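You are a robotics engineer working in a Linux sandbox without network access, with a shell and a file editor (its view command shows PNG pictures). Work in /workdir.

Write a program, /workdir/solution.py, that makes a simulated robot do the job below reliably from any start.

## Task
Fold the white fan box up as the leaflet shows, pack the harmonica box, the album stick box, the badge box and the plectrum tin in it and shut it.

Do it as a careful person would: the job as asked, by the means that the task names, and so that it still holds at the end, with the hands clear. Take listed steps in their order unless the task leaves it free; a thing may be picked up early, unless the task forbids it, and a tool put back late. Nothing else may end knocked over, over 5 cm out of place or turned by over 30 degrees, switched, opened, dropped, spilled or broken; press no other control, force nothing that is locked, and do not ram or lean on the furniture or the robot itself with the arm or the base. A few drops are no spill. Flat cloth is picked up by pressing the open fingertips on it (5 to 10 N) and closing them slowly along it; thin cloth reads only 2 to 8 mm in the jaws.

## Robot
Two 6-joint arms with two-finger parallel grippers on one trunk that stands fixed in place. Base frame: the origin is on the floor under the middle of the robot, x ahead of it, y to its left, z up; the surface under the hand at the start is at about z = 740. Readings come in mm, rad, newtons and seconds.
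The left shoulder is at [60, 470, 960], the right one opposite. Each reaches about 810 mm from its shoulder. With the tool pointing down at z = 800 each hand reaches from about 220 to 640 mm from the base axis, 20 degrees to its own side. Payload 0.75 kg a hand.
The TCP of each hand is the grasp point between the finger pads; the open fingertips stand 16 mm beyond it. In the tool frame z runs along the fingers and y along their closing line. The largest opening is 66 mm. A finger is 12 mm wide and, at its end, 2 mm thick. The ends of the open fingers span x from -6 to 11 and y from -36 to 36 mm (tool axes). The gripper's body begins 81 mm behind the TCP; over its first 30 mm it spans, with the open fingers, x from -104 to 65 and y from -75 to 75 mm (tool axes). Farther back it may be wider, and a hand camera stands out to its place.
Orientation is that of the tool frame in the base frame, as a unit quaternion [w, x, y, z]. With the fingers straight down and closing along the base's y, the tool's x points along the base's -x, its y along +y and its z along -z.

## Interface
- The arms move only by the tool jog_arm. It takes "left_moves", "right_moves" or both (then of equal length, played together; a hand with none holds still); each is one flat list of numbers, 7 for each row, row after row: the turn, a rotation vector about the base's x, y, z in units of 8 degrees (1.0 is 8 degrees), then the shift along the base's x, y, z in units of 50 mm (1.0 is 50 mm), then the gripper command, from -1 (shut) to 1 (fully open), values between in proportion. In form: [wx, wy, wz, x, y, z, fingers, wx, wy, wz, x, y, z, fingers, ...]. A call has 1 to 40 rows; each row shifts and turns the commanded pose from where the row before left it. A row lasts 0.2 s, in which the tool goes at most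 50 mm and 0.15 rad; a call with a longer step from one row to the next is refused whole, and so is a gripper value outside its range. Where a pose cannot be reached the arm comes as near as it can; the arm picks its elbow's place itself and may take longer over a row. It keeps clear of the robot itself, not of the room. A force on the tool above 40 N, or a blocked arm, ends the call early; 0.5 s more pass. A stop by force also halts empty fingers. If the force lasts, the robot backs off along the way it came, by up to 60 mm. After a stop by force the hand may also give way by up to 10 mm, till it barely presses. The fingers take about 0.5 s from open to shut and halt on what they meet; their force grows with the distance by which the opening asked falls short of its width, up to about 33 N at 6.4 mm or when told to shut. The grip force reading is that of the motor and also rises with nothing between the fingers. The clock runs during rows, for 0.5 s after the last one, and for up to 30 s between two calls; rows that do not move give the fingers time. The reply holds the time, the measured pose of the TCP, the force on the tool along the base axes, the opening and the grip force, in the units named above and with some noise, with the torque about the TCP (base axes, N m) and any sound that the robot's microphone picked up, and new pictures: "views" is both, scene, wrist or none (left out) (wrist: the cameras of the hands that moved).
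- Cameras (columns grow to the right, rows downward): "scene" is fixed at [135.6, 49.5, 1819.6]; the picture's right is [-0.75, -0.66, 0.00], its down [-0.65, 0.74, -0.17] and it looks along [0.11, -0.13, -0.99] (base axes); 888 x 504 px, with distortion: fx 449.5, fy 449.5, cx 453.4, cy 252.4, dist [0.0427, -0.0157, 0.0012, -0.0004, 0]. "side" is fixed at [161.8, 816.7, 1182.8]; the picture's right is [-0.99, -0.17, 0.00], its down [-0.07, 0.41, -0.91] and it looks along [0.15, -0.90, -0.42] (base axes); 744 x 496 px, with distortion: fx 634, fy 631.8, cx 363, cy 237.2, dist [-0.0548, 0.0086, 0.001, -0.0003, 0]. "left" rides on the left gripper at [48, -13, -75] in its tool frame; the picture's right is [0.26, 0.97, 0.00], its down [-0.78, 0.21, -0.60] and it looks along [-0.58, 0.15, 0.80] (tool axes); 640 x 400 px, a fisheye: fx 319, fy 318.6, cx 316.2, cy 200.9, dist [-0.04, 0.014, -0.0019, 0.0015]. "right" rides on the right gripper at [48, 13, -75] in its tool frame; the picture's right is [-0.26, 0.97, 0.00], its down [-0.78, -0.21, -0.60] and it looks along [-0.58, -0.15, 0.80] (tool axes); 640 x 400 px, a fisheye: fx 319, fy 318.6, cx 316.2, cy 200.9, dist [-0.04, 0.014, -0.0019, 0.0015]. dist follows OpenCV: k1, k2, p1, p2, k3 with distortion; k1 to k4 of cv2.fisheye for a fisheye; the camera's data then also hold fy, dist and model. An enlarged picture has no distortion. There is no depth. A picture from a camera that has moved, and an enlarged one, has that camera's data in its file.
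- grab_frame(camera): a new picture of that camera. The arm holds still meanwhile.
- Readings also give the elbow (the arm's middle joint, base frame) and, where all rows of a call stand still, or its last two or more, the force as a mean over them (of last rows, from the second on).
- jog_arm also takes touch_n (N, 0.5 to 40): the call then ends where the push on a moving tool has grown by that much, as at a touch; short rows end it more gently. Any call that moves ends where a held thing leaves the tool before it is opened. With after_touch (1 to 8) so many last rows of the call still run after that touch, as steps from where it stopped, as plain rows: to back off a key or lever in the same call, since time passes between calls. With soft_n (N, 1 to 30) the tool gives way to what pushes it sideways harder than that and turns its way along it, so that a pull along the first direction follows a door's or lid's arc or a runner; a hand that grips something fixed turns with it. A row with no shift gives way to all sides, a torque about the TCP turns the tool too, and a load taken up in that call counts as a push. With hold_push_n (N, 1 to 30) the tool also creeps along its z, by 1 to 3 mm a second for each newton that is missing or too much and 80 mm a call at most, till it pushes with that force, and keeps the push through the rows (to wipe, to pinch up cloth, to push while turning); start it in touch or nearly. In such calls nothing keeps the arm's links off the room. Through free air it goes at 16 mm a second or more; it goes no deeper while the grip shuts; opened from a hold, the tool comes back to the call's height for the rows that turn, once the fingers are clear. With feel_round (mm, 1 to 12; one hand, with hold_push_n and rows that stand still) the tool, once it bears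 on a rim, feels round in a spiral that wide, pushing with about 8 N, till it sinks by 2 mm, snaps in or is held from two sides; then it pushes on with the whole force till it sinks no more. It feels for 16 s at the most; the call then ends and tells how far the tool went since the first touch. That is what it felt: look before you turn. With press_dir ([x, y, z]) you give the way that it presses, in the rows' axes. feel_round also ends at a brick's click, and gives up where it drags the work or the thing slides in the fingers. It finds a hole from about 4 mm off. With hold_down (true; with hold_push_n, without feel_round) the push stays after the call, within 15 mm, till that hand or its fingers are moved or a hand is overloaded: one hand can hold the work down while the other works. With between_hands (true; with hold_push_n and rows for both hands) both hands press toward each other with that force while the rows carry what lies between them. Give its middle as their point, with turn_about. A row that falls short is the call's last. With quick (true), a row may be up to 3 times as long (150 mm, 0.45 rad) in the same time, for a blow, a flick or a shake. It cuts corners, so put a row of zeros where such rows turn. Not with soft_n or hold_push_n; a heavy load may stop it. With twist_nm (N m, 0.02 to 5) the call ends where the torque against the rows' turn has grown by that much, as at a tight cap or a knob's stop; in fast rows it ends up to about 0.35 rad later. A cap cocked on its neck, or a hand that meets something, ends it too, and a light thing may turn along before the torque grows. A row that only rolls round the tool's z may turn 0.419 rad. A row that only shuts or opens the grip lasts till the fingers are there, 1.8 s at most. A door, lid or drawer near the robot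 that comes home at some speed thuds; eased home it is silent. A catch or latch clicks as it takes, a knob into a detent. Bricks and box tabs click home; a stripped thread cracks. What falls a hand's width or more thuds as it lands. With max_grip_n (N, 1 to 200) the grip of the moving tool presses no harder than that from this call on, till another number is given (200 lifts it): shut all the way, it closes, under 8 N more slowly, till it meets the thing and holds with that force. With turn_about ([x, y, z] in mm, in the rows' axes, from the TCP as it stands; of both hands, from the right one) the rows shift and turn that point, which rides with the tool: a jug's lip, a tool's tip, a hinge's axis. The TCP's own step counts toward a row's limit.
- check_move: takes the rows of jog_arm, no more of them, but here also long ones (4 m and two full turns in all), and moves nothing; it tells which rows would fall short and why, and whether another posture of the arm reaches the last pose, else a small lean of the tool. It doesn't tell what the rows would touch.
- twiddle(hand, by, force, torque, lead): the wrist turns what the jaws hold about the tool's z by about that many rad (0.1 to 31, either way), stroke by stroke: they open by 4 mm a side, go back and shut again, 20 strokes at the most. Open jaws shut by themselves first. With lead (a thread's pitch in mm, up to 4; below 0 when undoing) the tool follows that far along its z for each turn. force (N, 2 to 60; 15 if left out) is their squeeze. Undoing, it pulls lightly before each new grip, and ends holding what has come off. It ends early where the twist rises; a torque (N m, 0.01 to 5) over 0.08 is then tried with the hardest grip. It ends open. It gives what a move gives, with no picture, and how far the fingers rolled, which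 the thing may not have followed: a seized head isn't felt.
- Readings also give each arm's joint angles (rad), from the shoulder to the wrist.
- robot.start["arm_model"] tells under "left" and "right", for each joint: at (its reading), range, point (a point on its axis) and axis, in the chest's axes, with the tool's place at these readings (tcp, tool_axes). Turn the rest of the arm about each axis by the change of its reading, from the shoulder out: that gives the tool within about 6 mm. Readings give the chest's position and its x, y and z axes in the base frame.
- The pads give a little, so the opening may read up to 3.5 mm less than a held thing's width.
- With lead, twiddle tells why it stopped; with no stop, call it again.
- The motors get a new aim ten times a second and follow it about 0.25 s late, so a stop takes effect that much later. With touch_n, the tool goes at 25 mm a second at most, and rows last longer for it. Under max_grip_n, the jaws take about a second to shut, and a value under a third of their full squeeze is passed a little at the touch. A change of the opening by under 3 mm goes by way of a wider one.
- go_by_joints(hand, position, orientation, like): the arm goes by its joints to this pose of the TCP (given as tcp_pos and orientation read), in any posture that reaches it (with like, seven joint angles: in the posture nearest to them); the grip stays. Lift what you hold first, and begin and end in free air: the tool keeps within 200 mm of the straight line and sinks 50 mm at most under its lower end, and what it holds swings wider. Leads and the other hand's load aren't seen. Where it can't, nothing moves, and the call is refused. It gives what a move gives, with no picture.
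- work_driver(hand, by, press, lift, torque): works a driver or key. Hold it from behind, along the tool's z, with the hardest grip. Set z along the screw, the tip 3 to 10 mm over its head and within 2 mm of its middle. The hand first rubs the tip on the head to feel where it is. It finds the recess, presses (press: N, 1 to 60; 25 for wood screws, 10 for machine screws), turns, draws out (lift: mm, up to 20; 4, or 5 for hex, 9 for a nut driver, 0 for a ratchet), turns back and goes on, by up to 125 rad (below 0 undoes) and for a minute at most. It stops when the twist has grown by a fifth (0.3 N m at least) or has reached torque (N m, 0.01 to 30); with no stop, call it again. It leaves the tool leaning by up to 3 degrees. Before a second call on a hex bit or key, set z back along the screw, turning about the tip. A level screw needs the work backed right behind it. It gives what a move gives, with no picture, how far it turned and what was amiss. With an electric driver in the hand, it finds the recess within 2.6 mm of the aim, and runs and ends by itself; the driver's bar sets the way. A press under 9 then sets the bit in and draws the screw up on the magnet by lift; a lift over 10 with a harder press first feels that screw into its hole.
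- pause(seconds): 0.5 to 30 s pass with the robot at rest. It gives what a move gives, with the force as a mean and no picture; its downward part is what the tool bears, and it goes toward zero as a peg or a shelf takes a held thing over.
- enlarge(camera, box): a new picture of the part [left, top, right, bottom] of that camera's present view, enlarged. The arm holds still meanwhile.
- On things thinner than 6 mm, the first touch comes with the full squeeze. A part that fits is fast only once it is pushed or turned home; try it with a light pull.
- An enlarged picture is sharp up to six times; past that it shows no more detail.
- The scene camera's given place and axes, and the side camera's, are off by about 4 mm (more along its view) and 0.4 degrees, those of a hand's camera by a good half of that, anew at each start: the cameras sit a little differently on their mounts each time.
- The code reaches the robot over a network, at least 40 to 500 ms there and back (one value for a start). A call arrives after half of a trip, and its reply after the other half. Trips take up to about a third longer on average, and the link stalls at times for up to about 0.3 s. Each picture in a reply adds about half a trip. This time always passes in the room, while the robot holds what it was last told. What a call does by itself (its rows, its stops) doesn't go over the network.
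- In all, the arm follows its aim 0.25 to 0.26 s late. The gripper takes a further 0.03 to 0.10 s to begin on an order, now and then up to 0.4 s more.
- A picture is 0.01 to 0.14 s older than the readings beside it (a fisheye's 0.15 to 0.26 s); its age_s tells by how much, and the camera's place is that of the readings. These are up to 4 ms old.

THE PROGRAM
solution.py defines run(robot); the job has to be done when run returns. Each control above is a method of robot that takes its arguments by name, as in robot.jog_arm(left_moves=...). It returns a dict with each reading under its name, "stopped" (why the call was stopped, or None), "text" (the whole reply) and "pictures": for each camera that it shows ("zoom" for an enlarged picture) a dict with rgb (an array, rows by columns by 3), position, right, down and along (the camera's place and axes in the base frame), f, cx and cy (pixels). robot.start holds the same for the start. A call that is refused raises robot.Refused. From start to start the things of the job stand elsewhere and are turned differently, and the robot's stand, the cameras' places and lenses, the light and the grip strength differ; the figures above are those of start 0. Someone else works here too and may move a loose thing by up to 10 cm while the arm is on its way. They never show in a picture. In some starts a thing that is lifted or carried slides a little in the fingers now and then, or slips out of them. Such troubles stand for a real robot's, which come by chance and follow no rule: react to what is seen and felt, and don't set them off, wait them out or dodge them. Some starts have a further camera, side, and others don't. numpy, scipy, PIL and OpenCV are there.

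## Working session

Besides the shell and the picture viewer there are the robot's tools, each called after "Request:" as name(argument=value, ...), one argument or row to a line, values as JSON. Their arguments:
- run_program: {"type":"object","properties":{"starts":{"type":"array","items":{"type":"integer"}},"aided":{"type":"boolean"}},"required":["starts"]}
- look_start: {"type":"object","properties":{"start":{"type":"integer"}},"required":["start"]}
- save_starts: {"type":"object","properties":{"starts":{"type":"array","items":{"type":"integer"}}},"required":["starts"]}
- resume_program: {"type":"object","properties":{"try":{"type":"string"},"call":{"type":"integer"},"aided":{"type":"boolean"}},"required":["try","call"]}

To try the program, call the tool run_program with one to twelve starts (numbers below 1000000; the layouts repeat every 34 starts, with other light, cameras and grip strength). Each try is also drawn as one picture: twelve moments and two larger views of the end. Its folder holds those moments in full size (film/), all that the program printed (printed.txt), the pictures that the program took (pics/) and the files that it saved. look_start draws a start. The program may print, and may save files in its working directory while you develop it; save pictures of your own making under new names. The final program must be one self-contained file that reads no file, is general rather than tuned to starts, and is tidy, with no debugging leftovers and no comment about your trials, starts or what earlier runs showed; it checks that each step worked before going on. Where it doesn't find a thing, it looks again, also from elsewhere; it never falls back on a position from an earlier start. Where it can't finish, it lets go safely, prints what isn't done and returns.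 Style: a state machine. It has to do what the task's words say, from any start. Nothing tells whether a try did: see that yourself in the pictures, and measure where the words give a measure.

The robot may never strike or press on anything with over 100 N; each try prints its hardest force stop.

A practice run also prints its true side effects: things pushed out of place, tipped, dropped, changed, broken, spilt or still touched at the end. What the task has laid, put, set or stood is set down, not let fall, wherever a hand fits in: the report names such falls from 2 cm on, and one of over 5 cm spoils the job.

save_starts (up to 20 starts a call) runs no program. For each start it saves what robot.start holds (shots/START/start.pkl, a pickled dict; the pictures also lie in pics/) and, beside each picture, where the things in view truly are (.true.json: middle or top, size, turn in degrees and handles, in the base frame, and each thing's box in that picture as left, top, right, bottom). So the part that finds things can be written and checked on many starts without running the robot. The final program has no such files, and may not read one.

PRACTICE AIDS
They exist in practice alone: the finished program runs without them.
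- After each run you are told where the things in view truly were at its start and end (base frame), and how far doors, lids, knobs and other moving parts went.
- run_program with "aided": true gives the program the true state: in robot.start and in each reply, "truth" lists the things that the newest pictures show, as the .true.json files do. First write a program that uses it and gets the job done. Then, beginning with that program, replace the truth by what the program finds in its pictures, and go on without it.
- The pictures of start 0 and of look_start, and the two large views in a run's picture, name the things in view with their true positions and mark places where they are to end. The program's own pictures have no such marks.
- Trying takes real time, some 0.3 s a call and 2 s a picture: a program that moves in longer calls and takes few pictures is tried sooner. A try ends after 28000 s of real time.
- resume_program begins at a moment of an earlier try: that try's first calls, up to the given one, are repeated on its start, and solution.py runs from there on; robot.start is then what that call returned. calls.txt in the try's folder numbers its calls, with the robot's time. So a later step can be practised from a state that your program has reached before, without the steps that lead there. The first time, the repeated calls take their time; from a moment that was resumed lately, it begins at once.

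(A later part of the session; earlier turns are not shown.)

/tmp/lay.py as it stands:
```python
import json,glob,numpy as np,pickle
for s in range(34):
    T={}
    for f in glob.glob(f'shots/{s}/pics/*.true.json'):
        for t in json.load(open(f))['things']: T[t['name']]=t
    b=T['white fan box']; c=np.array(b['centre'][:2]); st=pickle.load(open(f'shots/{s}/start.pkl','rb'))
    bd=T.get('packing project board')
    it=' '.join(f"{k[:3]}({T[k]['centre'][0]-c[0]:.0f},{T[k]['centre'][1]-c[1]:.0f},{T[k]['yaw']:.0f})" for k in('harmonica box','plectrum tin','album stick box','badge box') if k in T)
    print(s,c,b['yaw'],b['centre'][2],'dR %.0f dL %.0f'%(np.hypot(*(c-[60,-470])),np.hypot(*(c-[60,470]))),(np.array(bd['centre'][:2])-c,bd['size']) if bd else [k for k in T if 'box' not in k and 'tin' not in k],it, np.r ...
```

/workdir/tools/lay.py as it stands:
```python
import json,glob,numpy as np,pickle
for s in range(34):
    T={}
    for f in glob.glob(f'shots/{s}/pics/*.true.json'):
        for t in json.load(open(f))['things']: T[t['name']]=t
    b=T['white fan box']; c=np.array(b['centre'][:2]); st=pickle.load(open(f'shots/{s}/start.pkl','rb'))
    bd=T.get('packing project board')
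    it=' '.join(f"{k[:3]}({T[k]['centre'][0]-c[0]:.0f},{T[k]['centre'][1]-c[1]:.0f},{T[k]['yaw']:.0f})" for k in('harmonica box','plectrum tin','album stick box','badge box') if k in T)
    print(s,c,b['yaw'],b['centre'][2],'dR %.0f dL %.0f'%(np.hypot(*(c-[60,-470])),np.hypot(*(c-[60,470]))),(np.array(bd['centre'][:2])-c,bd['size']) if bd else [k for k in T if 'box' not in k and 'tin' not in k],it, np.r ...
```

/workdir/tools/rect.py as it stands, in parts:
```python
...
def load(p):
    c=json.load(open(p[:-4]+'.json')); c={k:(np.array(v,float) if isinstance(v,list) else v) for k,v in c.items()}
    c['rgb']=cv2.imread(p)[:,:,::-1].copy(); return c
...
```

View /tmp/s.png

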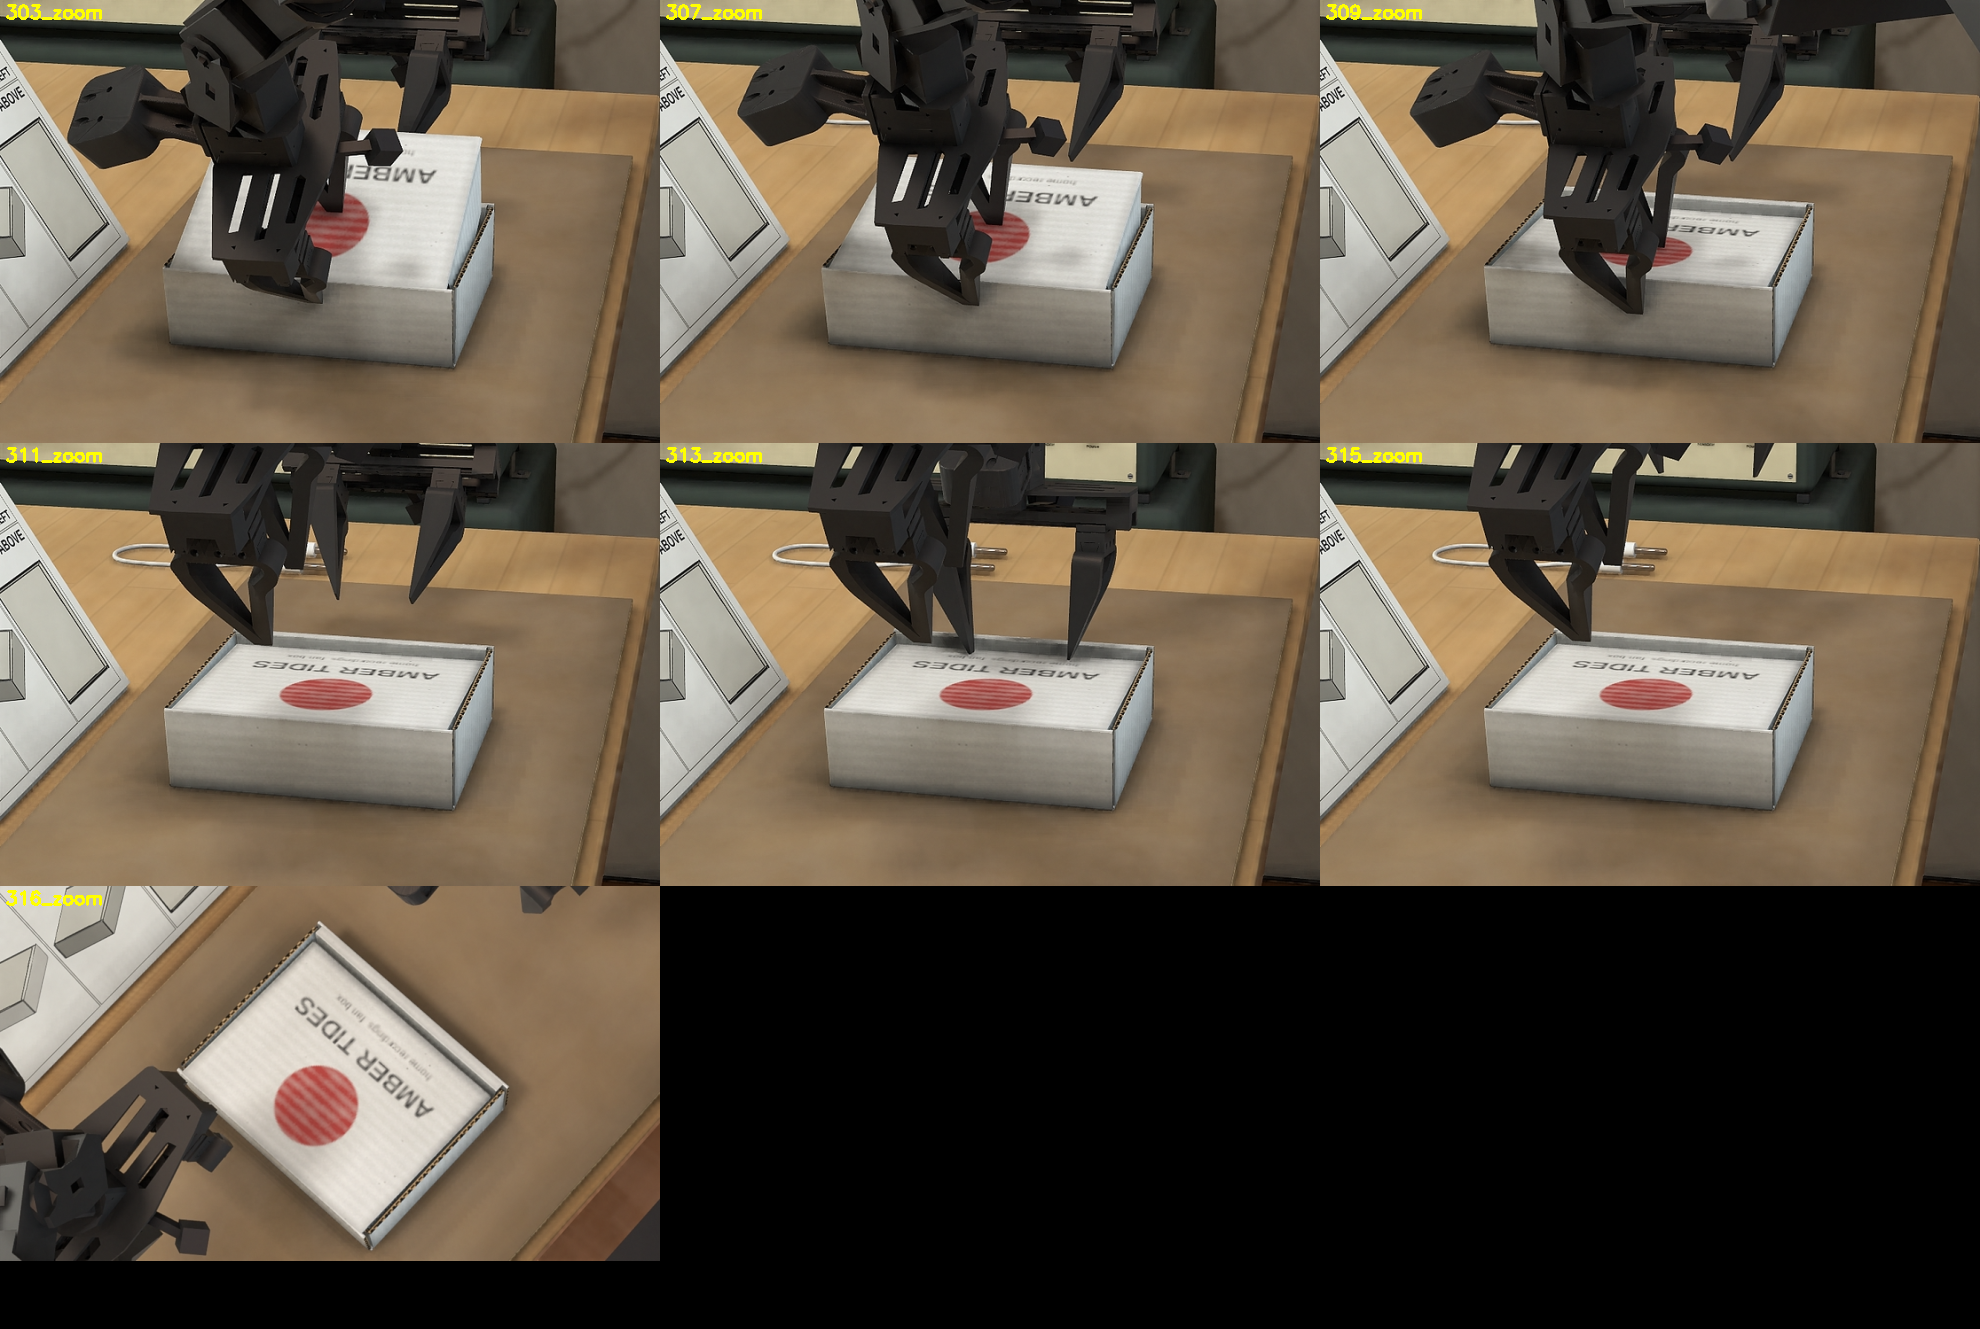

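```bash
cd /workdir
cp /tmp/cal.py /tmp/cal2.py /tmp/lay.py tools/; cat /tmp/cal.py; echo ------; cat /tmp/cal2.py; cat tools/rect.py tools/sheet.py
```

```text
import sys; sys.path.insert(0,'/workdir/tools')
exec(open('/workdir/dev/lib0.py').read()); exec(open('/workdir/dev/model.py').read())
from rect import load
from scipy.optimize import least_squares
import glob
def fit(c,O,dbg=None):
    P,N=flat_edges(); P=P+O
    im=c['rgb'].astype(np.float32); g=cv2.GaussianBlur(im[...,2],(0,0),1.0); white=np.percentile(g,85)
    dark=cv2.dilate((cv2.morphologyEx((im.max(2)<.33*white).astype(np.uint8),cv2.MORPH_OPEN,np.ones((7,7)))),np.ones((7,7)))
    m=(g>.62*white).astype(np.uint8)
    sd=cv2.distanceTransform(1-m,cv2.DIST_L2,3)-cv2.distanceTransform(m,cv2.DIST_L2,3)
    x=np.zeros(6); C=c['position']
    for rad in (30,30,20,12,8,5,3,3):
        d=moved(c,x[:3],x[3:],C); uv=project(d,P); T=np.cross(N,[0,0,1]); tt=project(d,P+T)-uv; tt/=np.linalg.norm(tt,axis=1)[:,None]; n=np.c_[-tt[:,1],tt[:,0]]
        n*=np.sign(((project(d,P+N)-uv)*n).sum(1))[:,None]
        k=np.arange(-rad-1,rad+1.01,.5); S=(uv[:,None]+n[:,None]*k[:,None]).astype(np.float32)
        v=cv2.remap(g,S[...,0],S[...,1],cv2.INTER_LINEAR); bad=cv2.remap(dark,S[...,0],S[...,1],cv2.INTER_NEAREST,borderValue=1)
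        G=(v[:,:-2]-v[:,2:])*(bad[:,1:-1]==0); j=G.argmax(1); ok=(G.max(1)>.08*white)&(bad[:,len(k)//2]==0)&((P-d['position'])@d['along']>20)&(np.hypot(*(uv-[316,200]).T)<330)
        Q=uv+n*k[1:-1][j][:,None]
        f=lambda x:np.r_[((project(moved(c,x[:3],x[3:],C),P[ok])-Q[ok])*n[ok]).sum(1),x[:3]*10,x[3:]*.1]
        r=least_squares(f,x,loss='cauchy',f_scale=max(.7,rad/5),x_scale=[.01]*3+[1]*3); x=r.x
    if dbg:
        o=c['rgb'][:,:,::-1].copy()
        for p,k in zip(project(moved(c,x[:3],x[3:],C),P),ok):
            if k: cv2.circle(o,(int(p[0]),int(p[1])),1,(0,0,255),-1)
        cv2.imwrite(dbg,o)
    return x,ok.sum(),np.median(abs(r.fun))
if __name__=='__main__':
  for f in sorted(glob.glob('/workdir/runs/004_start0/pics/*_right.png'))+sorted(glob.glob('/workdir/runs/004_start0/pics/*_left.png')):
    c=load(f); x,n,e=fit(c,A(412,-129,749),'/tmp/d_'+f.split('/')[-1])
    s=1 if 'right' in f else -1
    Ct=np.array([[-.26*s,.97,0],[-.78,-.21*s,-.6],[-.58,-.15*s,.8]]); Rt=np.array([c['right'],c['down'],c['along']]).T@Ct
    tip=Rt@(A(0,0,16)-A(48,13*s,-75)); dt=x[3:]+rv(x[:3])@tip-tip
    print(f[-13:],n,round(e,2),'rot',np.degrees(x[:3]),'cam',x[3:],'tip',dt,' tool: rot',np.degrees(x[:3])@Rt,'tip',dt@Rt)
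------
exec(open('/tmp/cal.py').read().split("if __name__")[0])
import re
np.set_printoptions(precision=2)
S=pickle.load(open('/workdir/shots/0/start.pkl','rb'))
J=[eval(l) for l in open('/workdir/runs/004_start0/printed.txt') if re.match(r'\[[\d\.\-, ]+\]$',l)]
files={'right':sorted(glob.glob('/workdir/runs/004_start0/pics/*_right.png')),'left':sorted(glob.glob('/workdir/runs/004_start0/pics/*_left.png'))}
Q={'right':[S['right_joint angles']]+J[:9],'left':[S['left_joint angles']]+J[9:]}
def fk(h,q):
    m=S['arm_model'][h]; R=np.eye(3); t=A(0,0,960); ax=[];pt=[]
    for i in (0,1,3,4,5,6):
        a=unit(m['axis'][i]); p=np.array(m['point'][i]); ax.append(R@a); pt.append(R@p+t)
        r=rv(a*(q[i]-m['at'][i])); t=t+R@(p-r@p); R=R@r
    return R@np.array(m['tcp'])+t,R@np.array(m['tool_axes']).T,np.array(ax),np.array(pt)
for h in Q:
    D=[]
    for f,q in zip(files[h],Q[h]):
        c=load(f); x,n,e=fit(c,A(412,-129,749)); p,R,ax,pt=fk(h,q); D.append((x,c,R,ax,pt,p))
    for flex in(0,1):
      def res(v,show=False):
        out=[]
        for x,c,R,ax,pt,p in D:
            masses=[(.8,(pt[1]+pt[2])/2,1),(.9,(pt[2]+pt[4])/2,3),(.9,(pt[4]*.55+p*.45)+R[:,0]*-8,5)]
            tau=np.array([sum(ax[i]@np.cross((m[1]-pt[i])/1000,A(0,0,-9.8*m[0])) for m in masses if m[2]>=i) for i in range(6)])
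            dq=np.radians(v[:6]+flex*tau*v[12:18])
            w=dq@ax+R@np.radians(v[6:9]); t=dq@np.cross(ax,c['position']-pt)+R@v[9:12]
            out+=[*(np.degrees(w-x[:3])/.3),*(t-x[3:])/1.]
            if show: print('   ',np.degrees(w-x[:3]),t-x[3:])
        return np.r_[out,v[:6]/2,v[6:9]/.25,v[9:12]/2,v[12:]/1]
      r=least_squares(res,np.zeros(18),loss='soft_l1'); print(h,'dq',r.x[:6],'mount',r.x[6:12],'flex',r.x[12:],r.cost); res(r.x,flex)
import json,cv2,numpy as np
def load(p):
    c=json.load(open(p[:-4]+'.json')); c={k:(np.array(v,float) if isinstance(v,list) else v) for k,v in c.items()}
    c['rgb']=cv2.imread(p)[:,:,::-1].copy(); return c
def proj(c,P):
    P=np.asarray(P,float); R=np.array([c['right'],c['down'],c['along']]); p=(P-c['position'])@R.T
    x=p[...,0]/p[...,2]; y=p[...,1]/p[...,2]
    d=c.get('dist')
    if d is not None and c.get('model')=='fisheye':
        r=np.hypot(p[...,0],p[...,1]); th=np.arctan2(r,p[...,2]); t2=th*th
        s=th*(1+t2*(d[0]+t2*(d[1]+t2*(d[2]+t2*d[3]))))/np.maximum(r,1e-9); x=p[...,0]*s; y=p[...,1]*s
    elif d is not None:
        r2=x*x+y*y; k=1+r2*(d[0]+r2*(d[1]+r2*d[4]))
        x,y=x*k+2*d[2]*x*y+d[3]*(r2+2*x*x), y*k+d[2]*(r2+2*y*y)+2*d[3]*x*y
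    return np.stack([x*c['f']+c['cx'],y*c.get('fy',c['f'])+c['cy']],-1)
def ortho(c,x0,x1,y0,y1,z,s):
    # image: right = -y, down = -x
    ys=np.arange(y1,y0,-1/s); xs=np.arange(x1,x0,-1/s)
    Y,X=np.meshgrid(ys,xs); uv=proj(c,np.stack([X,Y,X*0+z],-1)).astype(np.float32)
    return cv2.remap(c['rgb'],uv[...,0],uv[...,1],cv2.INTER_CUBIC)
import sys,cv2,numpy as np
def sheet(files,out,cols=2,w=888,label=True):
    ims=[]
    for f in files:
        im=cv2.imread(f); 
        im=cv2.resize(im,(w,int(im.shape[0]*w/im.shape[1])),interpolation=cv2.INTER_AREA if w<im.shape[1] else cv2.INTER_CUBIC)
        if label: cv2.putText(im,f.split('/')[-1][:-4],(5,18),0,0.6,(0,255,255),2)
        ims.append(im)
    h=max(i.shape[0] for i in ims)
    ims=[np.vstack([i,np.zeros((h-i.shape[0],w,3),np.uint8)]) for i in ims]
    while len(ims)%cols: ims.append(np.zeros((h,w,3),np.uint8))
    cv2.imwrite(out,np.vstack([np.hstack(ims[i:i+cols]) for i in range(0,len(ims),cols)]))
if __name__=='__main__':
    sheet(sys.argv[4:],sys.argv[1],int(sys.argv[2]),int(sys.argv[3]))
```

```bash
cd /workdir; python3 - <<'E'
import pickle,numpy as np
np.set_printoptions(precision=2,suppress=True,linewidth=200)
for s in range(34):
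    st=pickle.load(open(f'shots/{s}/start.pkl','rb')); c=st['pictures']['scene']
    print(s,list(st['pictures']),np.round(c['position']),np.array(c['along']),round(c['f']),c['rgb'].shape,'L',np.round(st['left_tcp_pos']),'R',np.round(st['right_tcp_pos']),np.round(st['left_orientation'],1),np.round(st['right_orientation'],1))
print({k:(v if k!='rgb' else 0) for k,v in st['pictures']['left'].items()}); print(st.keys())
E
python3 tools/sheet.py /tmp/s.png 5 400 $(for i in $(seq 0 33); do echo shots/$i/pics/000_scene.png; done)
```

```text
0 ['scene', 'right', 'left', 'side'] [ 136.   50. 1820.] [ 0.11 -0.13 -0.99] 450 (504, 888, 3) L [351.  26. 951.] R [ 405. -351. 1084.] [-0.  0.  1.  0.] [-0. -0.  1. -0.]
1 ['scene', 'right', 'left', 'side'] [  39. -214. 2128.] [ 0.32  0.11 -0.94] 674 (504, 888, 3) L [ 281.   69. 1055.] R [ 348. -276. 1084.] [-0.  0.  1.  0.] [-0. -0.  1. -0.]
2 ['scene', 'right', 'left', 'side'] [  79. -366. 2106.] [ 0.27  0.21 -0.94] 674 (504, 888, 3) L [352.  22. 994.] R [ 409. -376. 1071.] [-0.  0.  1.  0.] [-0. -0.  1. -0.]
3 ['scene', 'right', 'left', 'side'] [ 613. -113. 1823.] [-0.24 -0.   -0.97] 674 (504, 888, 3) L [ 285.   51. 1067.] R [ 364. -342. 1006.] [-0.  0.  1.  0.] [-0. -0.  1. -0.]
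4 ['scene', 'right', 'left', 'side'] [  31.  122. 1758.] [ 0.22 -0.13 -0.97] 459 (504, 888, 3) L [ 331.  125. 1025.] R [ 386. -156.  978.] [-0.  0.  1.  0.] [-0. -0.  1. -0.]
5 ['scene', 'right', 'left', 'side'] [ 208.   56. 2201.] [ 0.09 -0.08 -0.99] 674 (504, 888, 3) L [ 280.   72. 1059.] R [ 398. -195.  982.] [-0.  0.  1.  0.] [-0. -0.  1. -0.]
6 ['scene', 'right', 'left', 'side'] [ 350.  238. 2131.] [-0.1  -0.12 -0.99] 637 (504, 888, 3) L [360. 211. 988.] R [ 332. -118.  988.] [-0.  0.  1.  0.] [-0. -0.  1. -0.]
7 ['scene', 'right', 'left', 'side'] [ -30.  143. 2109.] [ 0.29 -0.11 -0.95] 674 (504, 888, 3) L [ 340.   97. 1044.] R [ 361. -210. 1058.] [-0.  0.  1.  0.] [-0. -0.  1. -0.]
8 ['scene', 'right', 'left', 'side'] [ 186.    3. 1830.] [ 0.29 -0.16 -0.94] 674 (504, 888, 3) L [ 280.   76. 1072.] R [ 417. -367. 1041.] [-0.  0.  1.  0.] [-0. -0.  1. -0.]
9 ['scene', 'right', 'left', 'side'] [ 421.  231. 2219.] [-0.07 -0.11 -0.99] 674 (504, 888, 3) L [332. 122. 995.] R [ 377. -178.  994.] [-0.  0.  1.  0.] [-0. -0.  1. -0.]
10 ['scene', 'right', 'left', 'side'] [ 380.   28. 1820.] [-0.07 -0.04 -1.  ] 510 (504, 888, 3) L [ 275.   92. 1075.] R [ 369. -195. 1032.] [-0.  0.  1.  0.] [-0. -0.  1. -0.]
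11 ['scene', 'right', 'left', 'side'] [  39.  -12. 1776.] [ 0.22 -0.06 -0.97] 530 (504, 888, 3) L [351.  28. 951.] R [ 321. -268. 1074.] [-0.  0.  1.  0.] [-0. -0.  1. -0.]
12 ['scene', 'right', 'left', 'side'] [   7.    8. 2128.] [ 0.35 -0.06 -0.94] 674 (504, 888, 3) L [350.  50. 987.] R [ 352. -224. 1009.] [-0.  0.  1.  0.] [-0. -0.  1. -0.]
13 ['scene', 'right', 'left', 'side'] [ 586.  -79. 1793.] [-0.21  0.03 -0.98] 657 (504, 888, 3) L [ 264.  121. 1066.] R [ 322. -145.  996.] [-0.  0.  1.  0.] [-0. -0.  1. -0.]
14 ['scene', 'right', 'left', 'side'] [ 115.  -41. 1811.] [ 0.25 -0.03 -0.97] 636 (504, 888, 3) L [ 340.   93. 1001.] R [ 435. -276.  998.] [-0.  0.  1.  0.] [-0. -0.  1. -0.]
15 ['scene', 'right', 'left', 'side'] [ -24.  212. 2102.] [ 0.22 -0.15 -0.96] 674 (504, 888, 3) L [ 356.  220. 1041.] R [ 335. -110.  981.] [-0.  0.  1.  0.] [-0. -0.  1. -0.]
16 ['scene', 'right', 'left', 'side'] [  29.   85. 1771.] [ 0.28 -0.08 -0.96] 548 (504, 888, 3) L [ 269.  108. 1060.] R [ 308. -174. 1058.] [-0.  0.  1.  0.] [-0. -0.  1. -0.]
17 ['scene', 'right', 'left', 'side'] [ 145.   95. 1794.] [ 0.11 -0.08 -0.99] 454 (504, 888, 3) L [374. 185. 995.] R [ 327. -132.  988.] [-0.  0.  1.  0.] [-0. -0.  1. -0.]
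18 ['scene', 'right', 'left', 'side'] [  88.  -13. 1775.] [ 0.31  0.03 -0.95] 674 (504, 888, 3) L [340.  91. 995.] R [ 371. -191.  997.] [-0.  0.  1.  0.] [-0. -0.  1. -0.]
19 ['scene', 'right', 'left', 'side'] [-152.  -16. 2086.] [ 0.35 -0.08 -0.93] 674 (504, 888, 3) L [351.  26. 952.] R [ 381. -396.  991.] [-0.  0.  1.  0.] [-0. -0.  1. -0.]
20 ['scene', 'right', 'left', 'side'] [ -55.   36. 2144.] [ 0.32 -0.08 -0.95] 674 (504, 888, 3) L [ 350.   36. 1002.] R [ 467. -349. 1014.] [-0.  0.  1.  0.] [-0. -0.  1. -0.]
21 ['scene', 'right', 'left', 'side'] [-107.  158. 2122.] [ 0.36 -0.09 -0.93] 674 (504, 888, 3) L [ 328.  133. 1034.] R [ 373. -186.  992.] [-0.  0.  1.  0.] [-0. -0.  1. -0.]
22 ['scene', 'right', 'left', 'side'] [ -38.  206. 2104.] [ 0.31 -0.22 -0.92] 674 (504, 888, 3) L [338. 101. 983.] R [ 351. -226.  985.] [-0.  0.  1.  0.] [-0. -0.  1. -0.]
23 ['scene', 'right', 'left', 'side'] [ 140. -238. 1826.] [ 0.17  0.1  -0.98] 490 (504, 888, 3) L [ 287.   35. 1078.] R [ 388. -310. 1039.] [-0.  0.  1.  0.] [-0. -0.  1. -0.]
24 ['scene', 'right', 'left', 'side'] [ 285.   25. 1844.] [ 0.   -0.07 -1.  ] 498 (504, 888, 3) L [ 350.   45. 1018.] R [ 366. -320. 1052.] [-0.  0.  1.  0.] [-0.  0.  1. -0.]
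25 ['scene', 'right', 'left', 'side'] [  16.   74. 2144.] [ 0.27 -0.01 -0.96] 674 (504, 888, 3) L [ 326.  136. 1043.] R [ 314. -163. 1076.] [-0.  0.  1.  0.] [-0. -0.  1. -0.]
26 ['scene', 'right', 'left', 'side'] [ 160.   65. 1811.] [ 0.31 -0.03 -0.95] 674 (504, 888, 3) L [ 344.   78. 1015.] R [ 358. -214.  996.] [-0.  0.  1.  0.] [-0. -0.  1. -0.]
27 ['scene', 'right', 'left', 'side'] [  38.  136. 1782.] [ 0.36 -0.13 -0.93] 674 (504, 888, 3) L [ 263.  121. 1078.] R [ 273.  -96. 1075.] [-0.  0.  1.  0.] [-0. -0.  1. -0.]
28 ['scene', 'right', 'left', 'side'] [ -50.  -39. 2130.] [ 0.27  0.   -0.96] 674 (504, 888, 3) L [ 276.   86. 1070.] R [ 324. -140. 1014.] [-0.  0.  1.  0.] [-0. -0.  1. -0.]
29 ['scene', 'right', 'left', 'side'] [  15.  243. 1741.] [ 0.36 -0.26 -0.9 ] 674 (504, 888, 3) L [ 313.  166. 1058.] R [ 373. -187. 1021.] [-0.  0.  1.  0.] [-0. -0.  1. -0.]
30 ['scene', 'right', 'left', 'side'] [ 648.   -1. 1791.] [-0.31  0.03 -0.95] 674 (504, 888, 3) L [ 321.  149. 1037.] R [ 314. -162. 1037.] [-0.  0.  1.  0.] [-0. -0.  1. -0.]
31 ['scene', 'right', 'left', 'side'] [ 181.  107. 1800.] [ 0.22 -0.04 -0.97] 522 (504, 888, 3) L [ 315.  162. 1044.] R [ 331. -122. 1007.] [-0.  0.  1.  0.] [-0. -0.  1. -0.]
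32 ['scene', 'right', 'left', 'side'] [ -92.   54. 2088.] [ 0.41 -0.11 -0.91] 674 (504, 888, 3) L [ 287.   36. 1041.] R [ 336. -248. 1078.] [-0.  0.  1.  0.] [-0. -0.  1. -0.]
33 ['scene', 'right', 'left', 'side'] [ -19.   98. 2149.] [ 0.23 -0.1  -0.97] 674 (504, 888, 3) L [ 345.   74. 1030.] R [ 410. -367.  997.] [-0.  0.  1.  0.] [-0.  0.  1. -0.]
{'position': array([ 298.6,   59.1, 1106. ]), 'right': array([-0.25,  0.97,  0.02]), 'down': array([0.79, 0.19, 0.59]), 'along': array([ 0.57,  0.17, -0.81]), 'f': 319.0, 'cx': 316.2, 'cy': 200.9, 'fy': 318.6, 'dist': array([-0.04,  0.01, -0.  ,  0.  ]), 'model': 'fisheye', 'age_s': 0.184, 'rgb': 0}
dict_keys(['stopped', 'text', 'time_s', 'left_tcp_pos', 'left_orientation', 'left_wrist_force', 'left_ft_torque', 'left_gripper_width', 'left_grasp_force', 'left_joint angles', 'left_elbow', 'right_tcp_pos', 'right_orientation', 'right_wrist_force', 'right_ft_torque', 'right_gripper_width', 'right_grasp_force', 'right_joint angles', 'right_elbow', 'chest position', 'chest axes', 'pictures', 'arm_model'])
```

View /tmp/s.png

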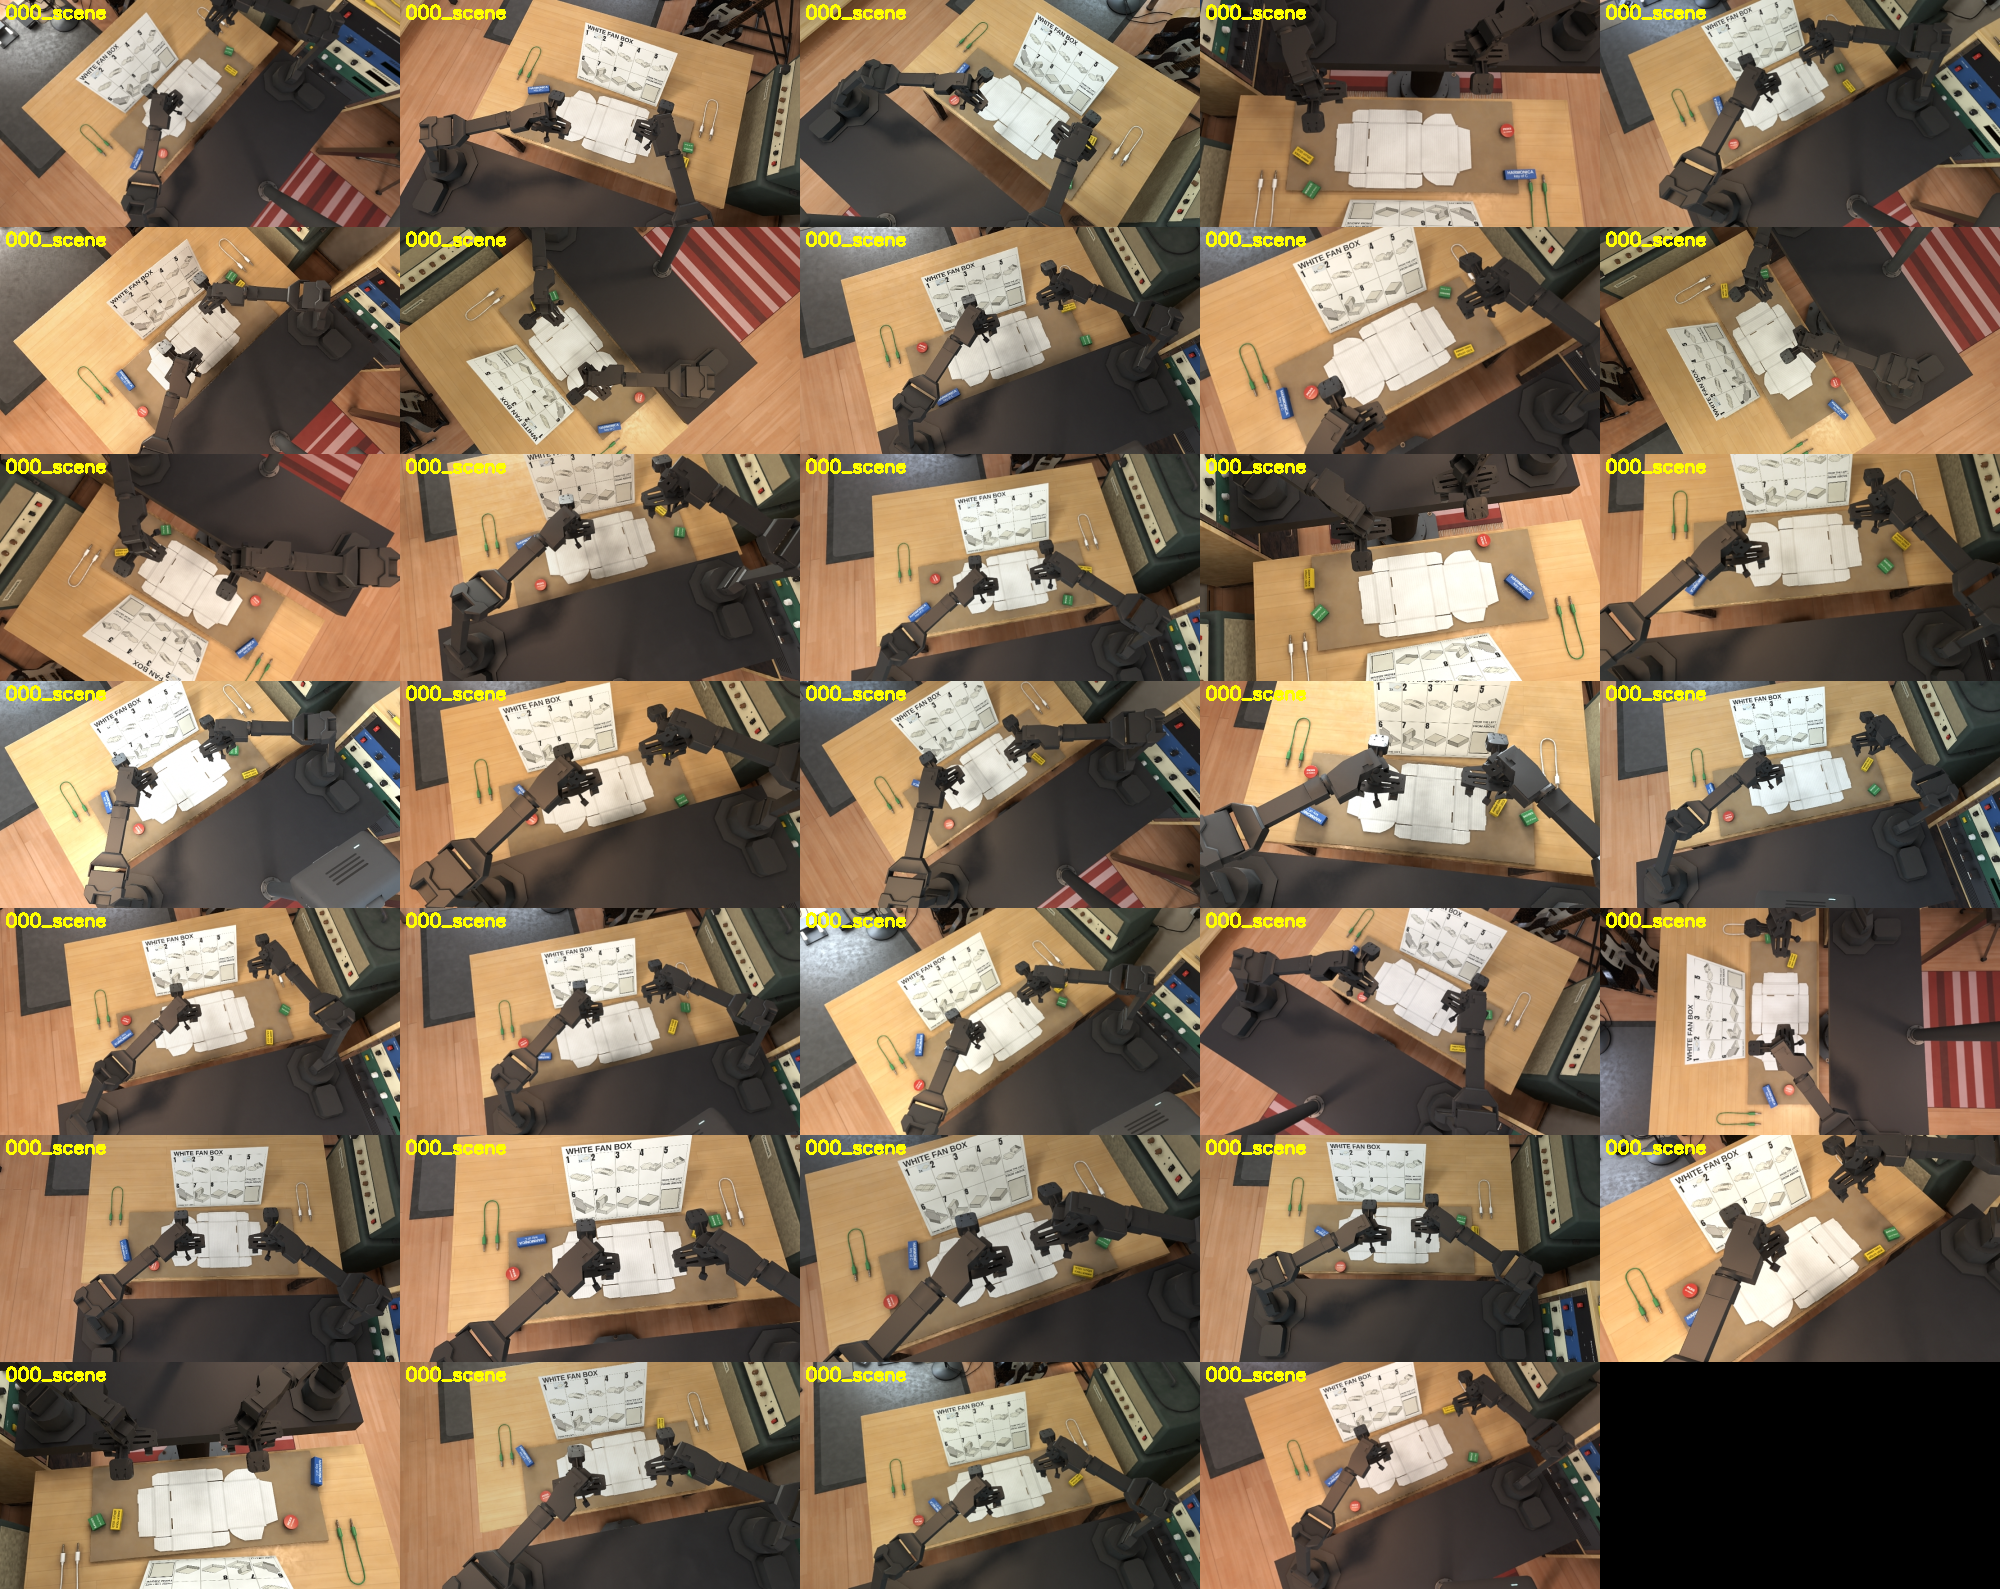

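```bash
cd /workdir; for r in 018 029 033 034 043; do echo "### $r"; sed -n '/^def run/,/^MEM/p' runs/${r}_start0/solution.py | cut -c1-230 | grep -v '^MEM'; head -3 runs/${r}_start0/calls.txt | cut -c1-150; done; cat runs/029_start0/printed.txt | cut -c1-150 | head -60
```

```text
### 018
def run(robot):
    b=Bot(robot,DQ0); b.O=A(*b.truth['white fan box']['centre'][:2],749); j=Job(b)
    b.anchor('left',A(380,60,900),tool(-40,0)); b.anchor('right',A(400,-330,950),tool(30,0))
    j.hold('left',(0,35,0),tool(-70,35))
    j.slide('left',(0,35,0),tool(-70,35),(-14,0,0))
    j.side(1); j.side(-1); b.grab('side')
    j.ear('right',1,-1,tool(90,20)); j.ear('right',-1,-1,tool(90,20)); b.grab('side')
    b.go('left',j.up('left',90),j.w((0,130,100),tool(-70,35),0))
    j.hold('right',(0,-25,0),tool(80,25))
    j.ear('left',1,1,tool(-70,35)); j.ear('left',-1,1,tool(-70,35)); b.grab('side')
    b.save()

1 1.4 s go_by_joints
2 2.8 s go_by_joints
3 5.9 s jog_arm
### 029
def run(robot):
    b=Bot(robot,DQ0); b.O=A(*b.truth['white fan box']['centre'][:2],749); j=Job(b)
    b.anchor('left',A(380,60,900),tool(-40,0)); b.anchor('right',A(400,-330,950),tool(30,0))
    j.hold('left',(0,35,0),tool(-70,35))
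    j.slide('left',(0,35,0),tool(-70,35),(-14,0,0))
    j.side(1); j.slide('left',(0,35,0),tool(-70,35),(18,0,0)); j.side(-1); b.grab('side')
    j.ear('right',1,-1,tool(90,20)); j.ear('right',-1,-1,tool(90,20)); b.grab('side')
    b.go('left',j.up('left',90),j.w((0,130,100),tool(-70,35),0))
    j.hold('right',(0,-25,0),tool(80,25))
    j.ear('left',1,1,tool(-70,35)); j.ear('left',-1,1,tool(-70,35)); b.grab('side')
    b.save()

1 1.4 s go_by_joints
2 2.8 s go_by_joints
3 5.9 s jog_arm
### 033
def run(robot):
    b=Bot(robot,DQ0,MEM); b.grab('scene'); j=Job(b)
    b.move(left=[W(F=NO),j.up('left',90),j.w((0,130,100),tool(-70,35),0)],right=[j.w((0,-110,90),tool(90,35),50)]); j.see('swap')
    j.hold('right',(0,-30,0),tool(90,35),20); j.see('held'); j.slide('right',(-14,22,0),28)
    j.ear('left',1,1); j.see(); j.ear('left',-1,1); b.grab('side')
    b.move(right=[W(F=NO),j.up('right',90),j.w((0,-150,100),tool(40,10),66)],left=[j.w((0,110,90),tool(-90,35),50)]); j.see('swap')
    j.hold('left',(0,35,0),tool(-90,40),28); j.see('held'); b.grab('side')
    j.front()
    b.save()

1 1.4 s go_by_joints
2 2.8 s go_by_joints
3 5.9 s jog_arm
### 034
def run(robot):
    b=Bot(robot,DQ0,MEM); b.grab('scene'); j=Job(b)
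    b.go('left',W(F=NO),j.w((0,35,16),tool(-90,42),50),j.w((0,35,16),tool(-90,42),30)); j.hold('left',(0,35,0),tool(-90,42),28,z=10,o=30); j.see('held')
    j.front(); j.roll()
    b.save()

1 1.4 s go_by_joints
2 2.8 s go_by_joints
3 5.9 s jog_arm
### 043
def run(robot):
    b=Bot(robot,DQ0,MEM); b.grab('scene'); j=Job(b)
    j.front(); j.see('before roll')
    j.roll(); b.zoom('scene',j.P(0,-30,40),130)
    b.save()

1 1.4 s go_by_joints
2 2.8 s go_by_joints
3 5.9 s jog_arm
[4] hold l [-0.2 34.2  8.2] err [-0.2 -0.8  2.2] F [ 3.5 -4.3 19.8] w 0.0 t 7.6
[6] slid box [-11.   2.   1.] 0.0 0 {}
[9] edge r [138.7 -35.    0.2] err [-0.7 -0.5 -1. ] F [13.7  2.3 10. ] w 65.9 t 16.4
[10] primed box [-11.   2.   1.] 0.0 0 {'rs': 1}
[12] edge r [138.5 -34.6   0.5] err [-0.8 -0.1 -0.3] F [13.1  1.1 11. ] w 65.9 t 21.1
[13] lifted r [117.6 -34.   31.7] err [-5.8 -0.  -4.4] F [9.8 0.7 0.6] w 65.9 t 24.0
[13]  box [-12.   2.   1.] -1.0 0 {'rs': 51}
[14] over 90 r [ 87.4 -36.8  39.3] err [-3.1  2.8 -1. ] F [ 6.9  3.6 -1.2] w 65.9 t 25.4
[14]  box [-12.   2.   1.] -1.0 0 {'rs': 91}
[15] over 135 r [ 62.  -39.9  30. ] err [-1.2 -0.2 -0.9] F [ 6.2  3.3 -0.4] w 65.9 t 26.8
[15]  box [-12.   2.   1.] -1.0 0 {'rs': 134}
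[16] over 180 r [ 64.7 -39.   22.2] err [13.5  1.  14.2] F [ 3.5  0.7 16.9] w 65.8 t 28.2
[16]  box [-12.   2.   1.] -1.0 0 {'rbe': -10, 'rs': 140, 'rfe': -10}
[18] free box [-12.   2.   1.] -1.0 0 {'rbe': -2, 'rs': 74, 'rfe': -2}
[20] slid box [ 4. -2.  1.] -1.0 0 {'rbe': -2, 'rs': 74, 'rfe': -2}
[23] edge r [-142.3  -34.3    1.8] err [-2.8  0.1  0.7] F [-10.9  -0.7   0.1] w 65.9 t 38.3
[24] primed box [ 3. -1.  1.] -1.0 0 {'ls': 1, 'rbe': -2, 'rs': 74, 'rfe': -2}
[26] edge r [-141.8  -35.2    1.6] err [-2.4 -0.6  0.5] F [-13.   -2.2   1.5] w 65.9 t 43.2
[27] lifted r [-122.1  -35.1   38.5] err [ 4.6 -0.1  1. ] F [-6.4  0.5  0.4] w 65.9 t 46.1
[27]  box [ 4. -1.  1.] 0.0 0 {'ls': 52, 'rbe': -2, 'rs': 74, 'rfe': -2}
[28] over 90 r [-90.1 -36.5  41.9] err [0.4 3.7 1.8] F [-5.5 -1.3  0.1] w 65.9 t 47.7
[28]  box [4. 0. 1.] 0.0 0 {'ls': 93, 'rbe': -2, 'rs': 74, 'rfe': -2}
[29] over 135 r [-64.5 -36.8  31.6] err [-1.3  3.4  0.8] F [-4.7  0.1  3.7] w 65.9 t 49.2
[29]  box [4. 0. 1.] 0.0 0 {'ls': 134, 'rbe': -2, 'rs': 74, 'rfe': -2}
   30 ['stopped in row 3 (right hand): the force on the tool passed its limit at 43 N (the readings are from after the stop); the commanded pose is no
  STOP stopped in row 3 (right hand): the force on the tool passed its limit at 43 N (the readings are from after the stop); the commanded pose is now
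[30] over 180 r [-57.9 -36.   25.1] err [0. 0. 0.] F [-0.5 -0.9  5.4] w 65.9 t 50.8
[30]  box [5. 0. 1.] 0.0 0 {'lbe': -27, 'ls': 146, 'rbe': -2, 'rs': 74, 'rfe': -2, 'lfe': -27}
[32] free box [7. 1. 1.] 1.0 0 {'lbe': -10, 'ls': 78, 'rbe': -2, 'rs': 74, 'rfe': -2, 'lfe': -10}
[35] ear r [ 53.  -39.4  25.4] err [-1.5 -2.3 -2.6] F [-2.5 -1.5  0.8] w 0.0 t 58.2
[36] ear pushed box [-42.  45.   1.] -6.0 0 {'lbe': -10, 'ls': 77, 'rbe': -2, 'rs': 76, 'lfe': -10}
[38] ear free box [-77.  55.   1.] -15.0 0 {'lbe': -10, 'ls': 77, 'rbe': -2, 'rs': 74, 'lfe': -10}
   39 ["right hand out of reach, approached as far as the arm can: row 9 (row 9: the arm would meet the robot's body; short by 15.0 mm and 0.017 rad)"
[40] ear r [-55.  -37.1  65. ] err [-0.4  0.1 37. ] F [-0.8 -3.2  0.5] w 0.0 t 66.4
[41] ear pushed box [-77.  55.   1.] -15.0 0 {'lbe': -10, 'ls': 77, 'rbe': -2, 'rs': 74, 'lfe': -10}
[43] ear free box [-77.  55.   1.] -15.0 0 {'lbe': -10, 'ls': 77, 'rbe': -2, 'rs': 74, 'lfe': -10}
[47] hold r [ -2.1 -38.4   5.7] err [ -5.5 -12.4  -0.3] F [ 2.4  1.4 10.9] w 0.0 t 75.8
[49] ear l [106.7  11.6 108.4] err [ 40.6 -31.2  80.4] F [-3.1  4.1  0.3] w 0.0 t 80.4
[50] ear pushed box [-75.  54.   1.] -15.0 0 {'lbe': -10, 'ls': 77, 'rbe': -2, 'rs': 73, 'lfe': -10}
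[52] ear free box [-75.  54.   1.] -15.0 0 {'lbe': -10, 'ls': 77, 'rbe': -2, 'rs': 73, 'lfe': -10}
[54] ear l [ -2.1  10.8 109.6] err [ 40.8 -32.1  81.6] F [-1.6  3.   0.4] w 0.0 t 87.7
[55] ear pushed box [-75.  54.   1.] -15.0 0 {'lbe': -10, 'ls': 77, 'rbe': -2, 'rs': 73, 'lfe': -10}
[57] ear free box [-75.  54.   1.] -15.0 0 {'lbe': -10, 'ls': 77, 'rbe': -2, 'rs': 73, 'lfe': -10}
```

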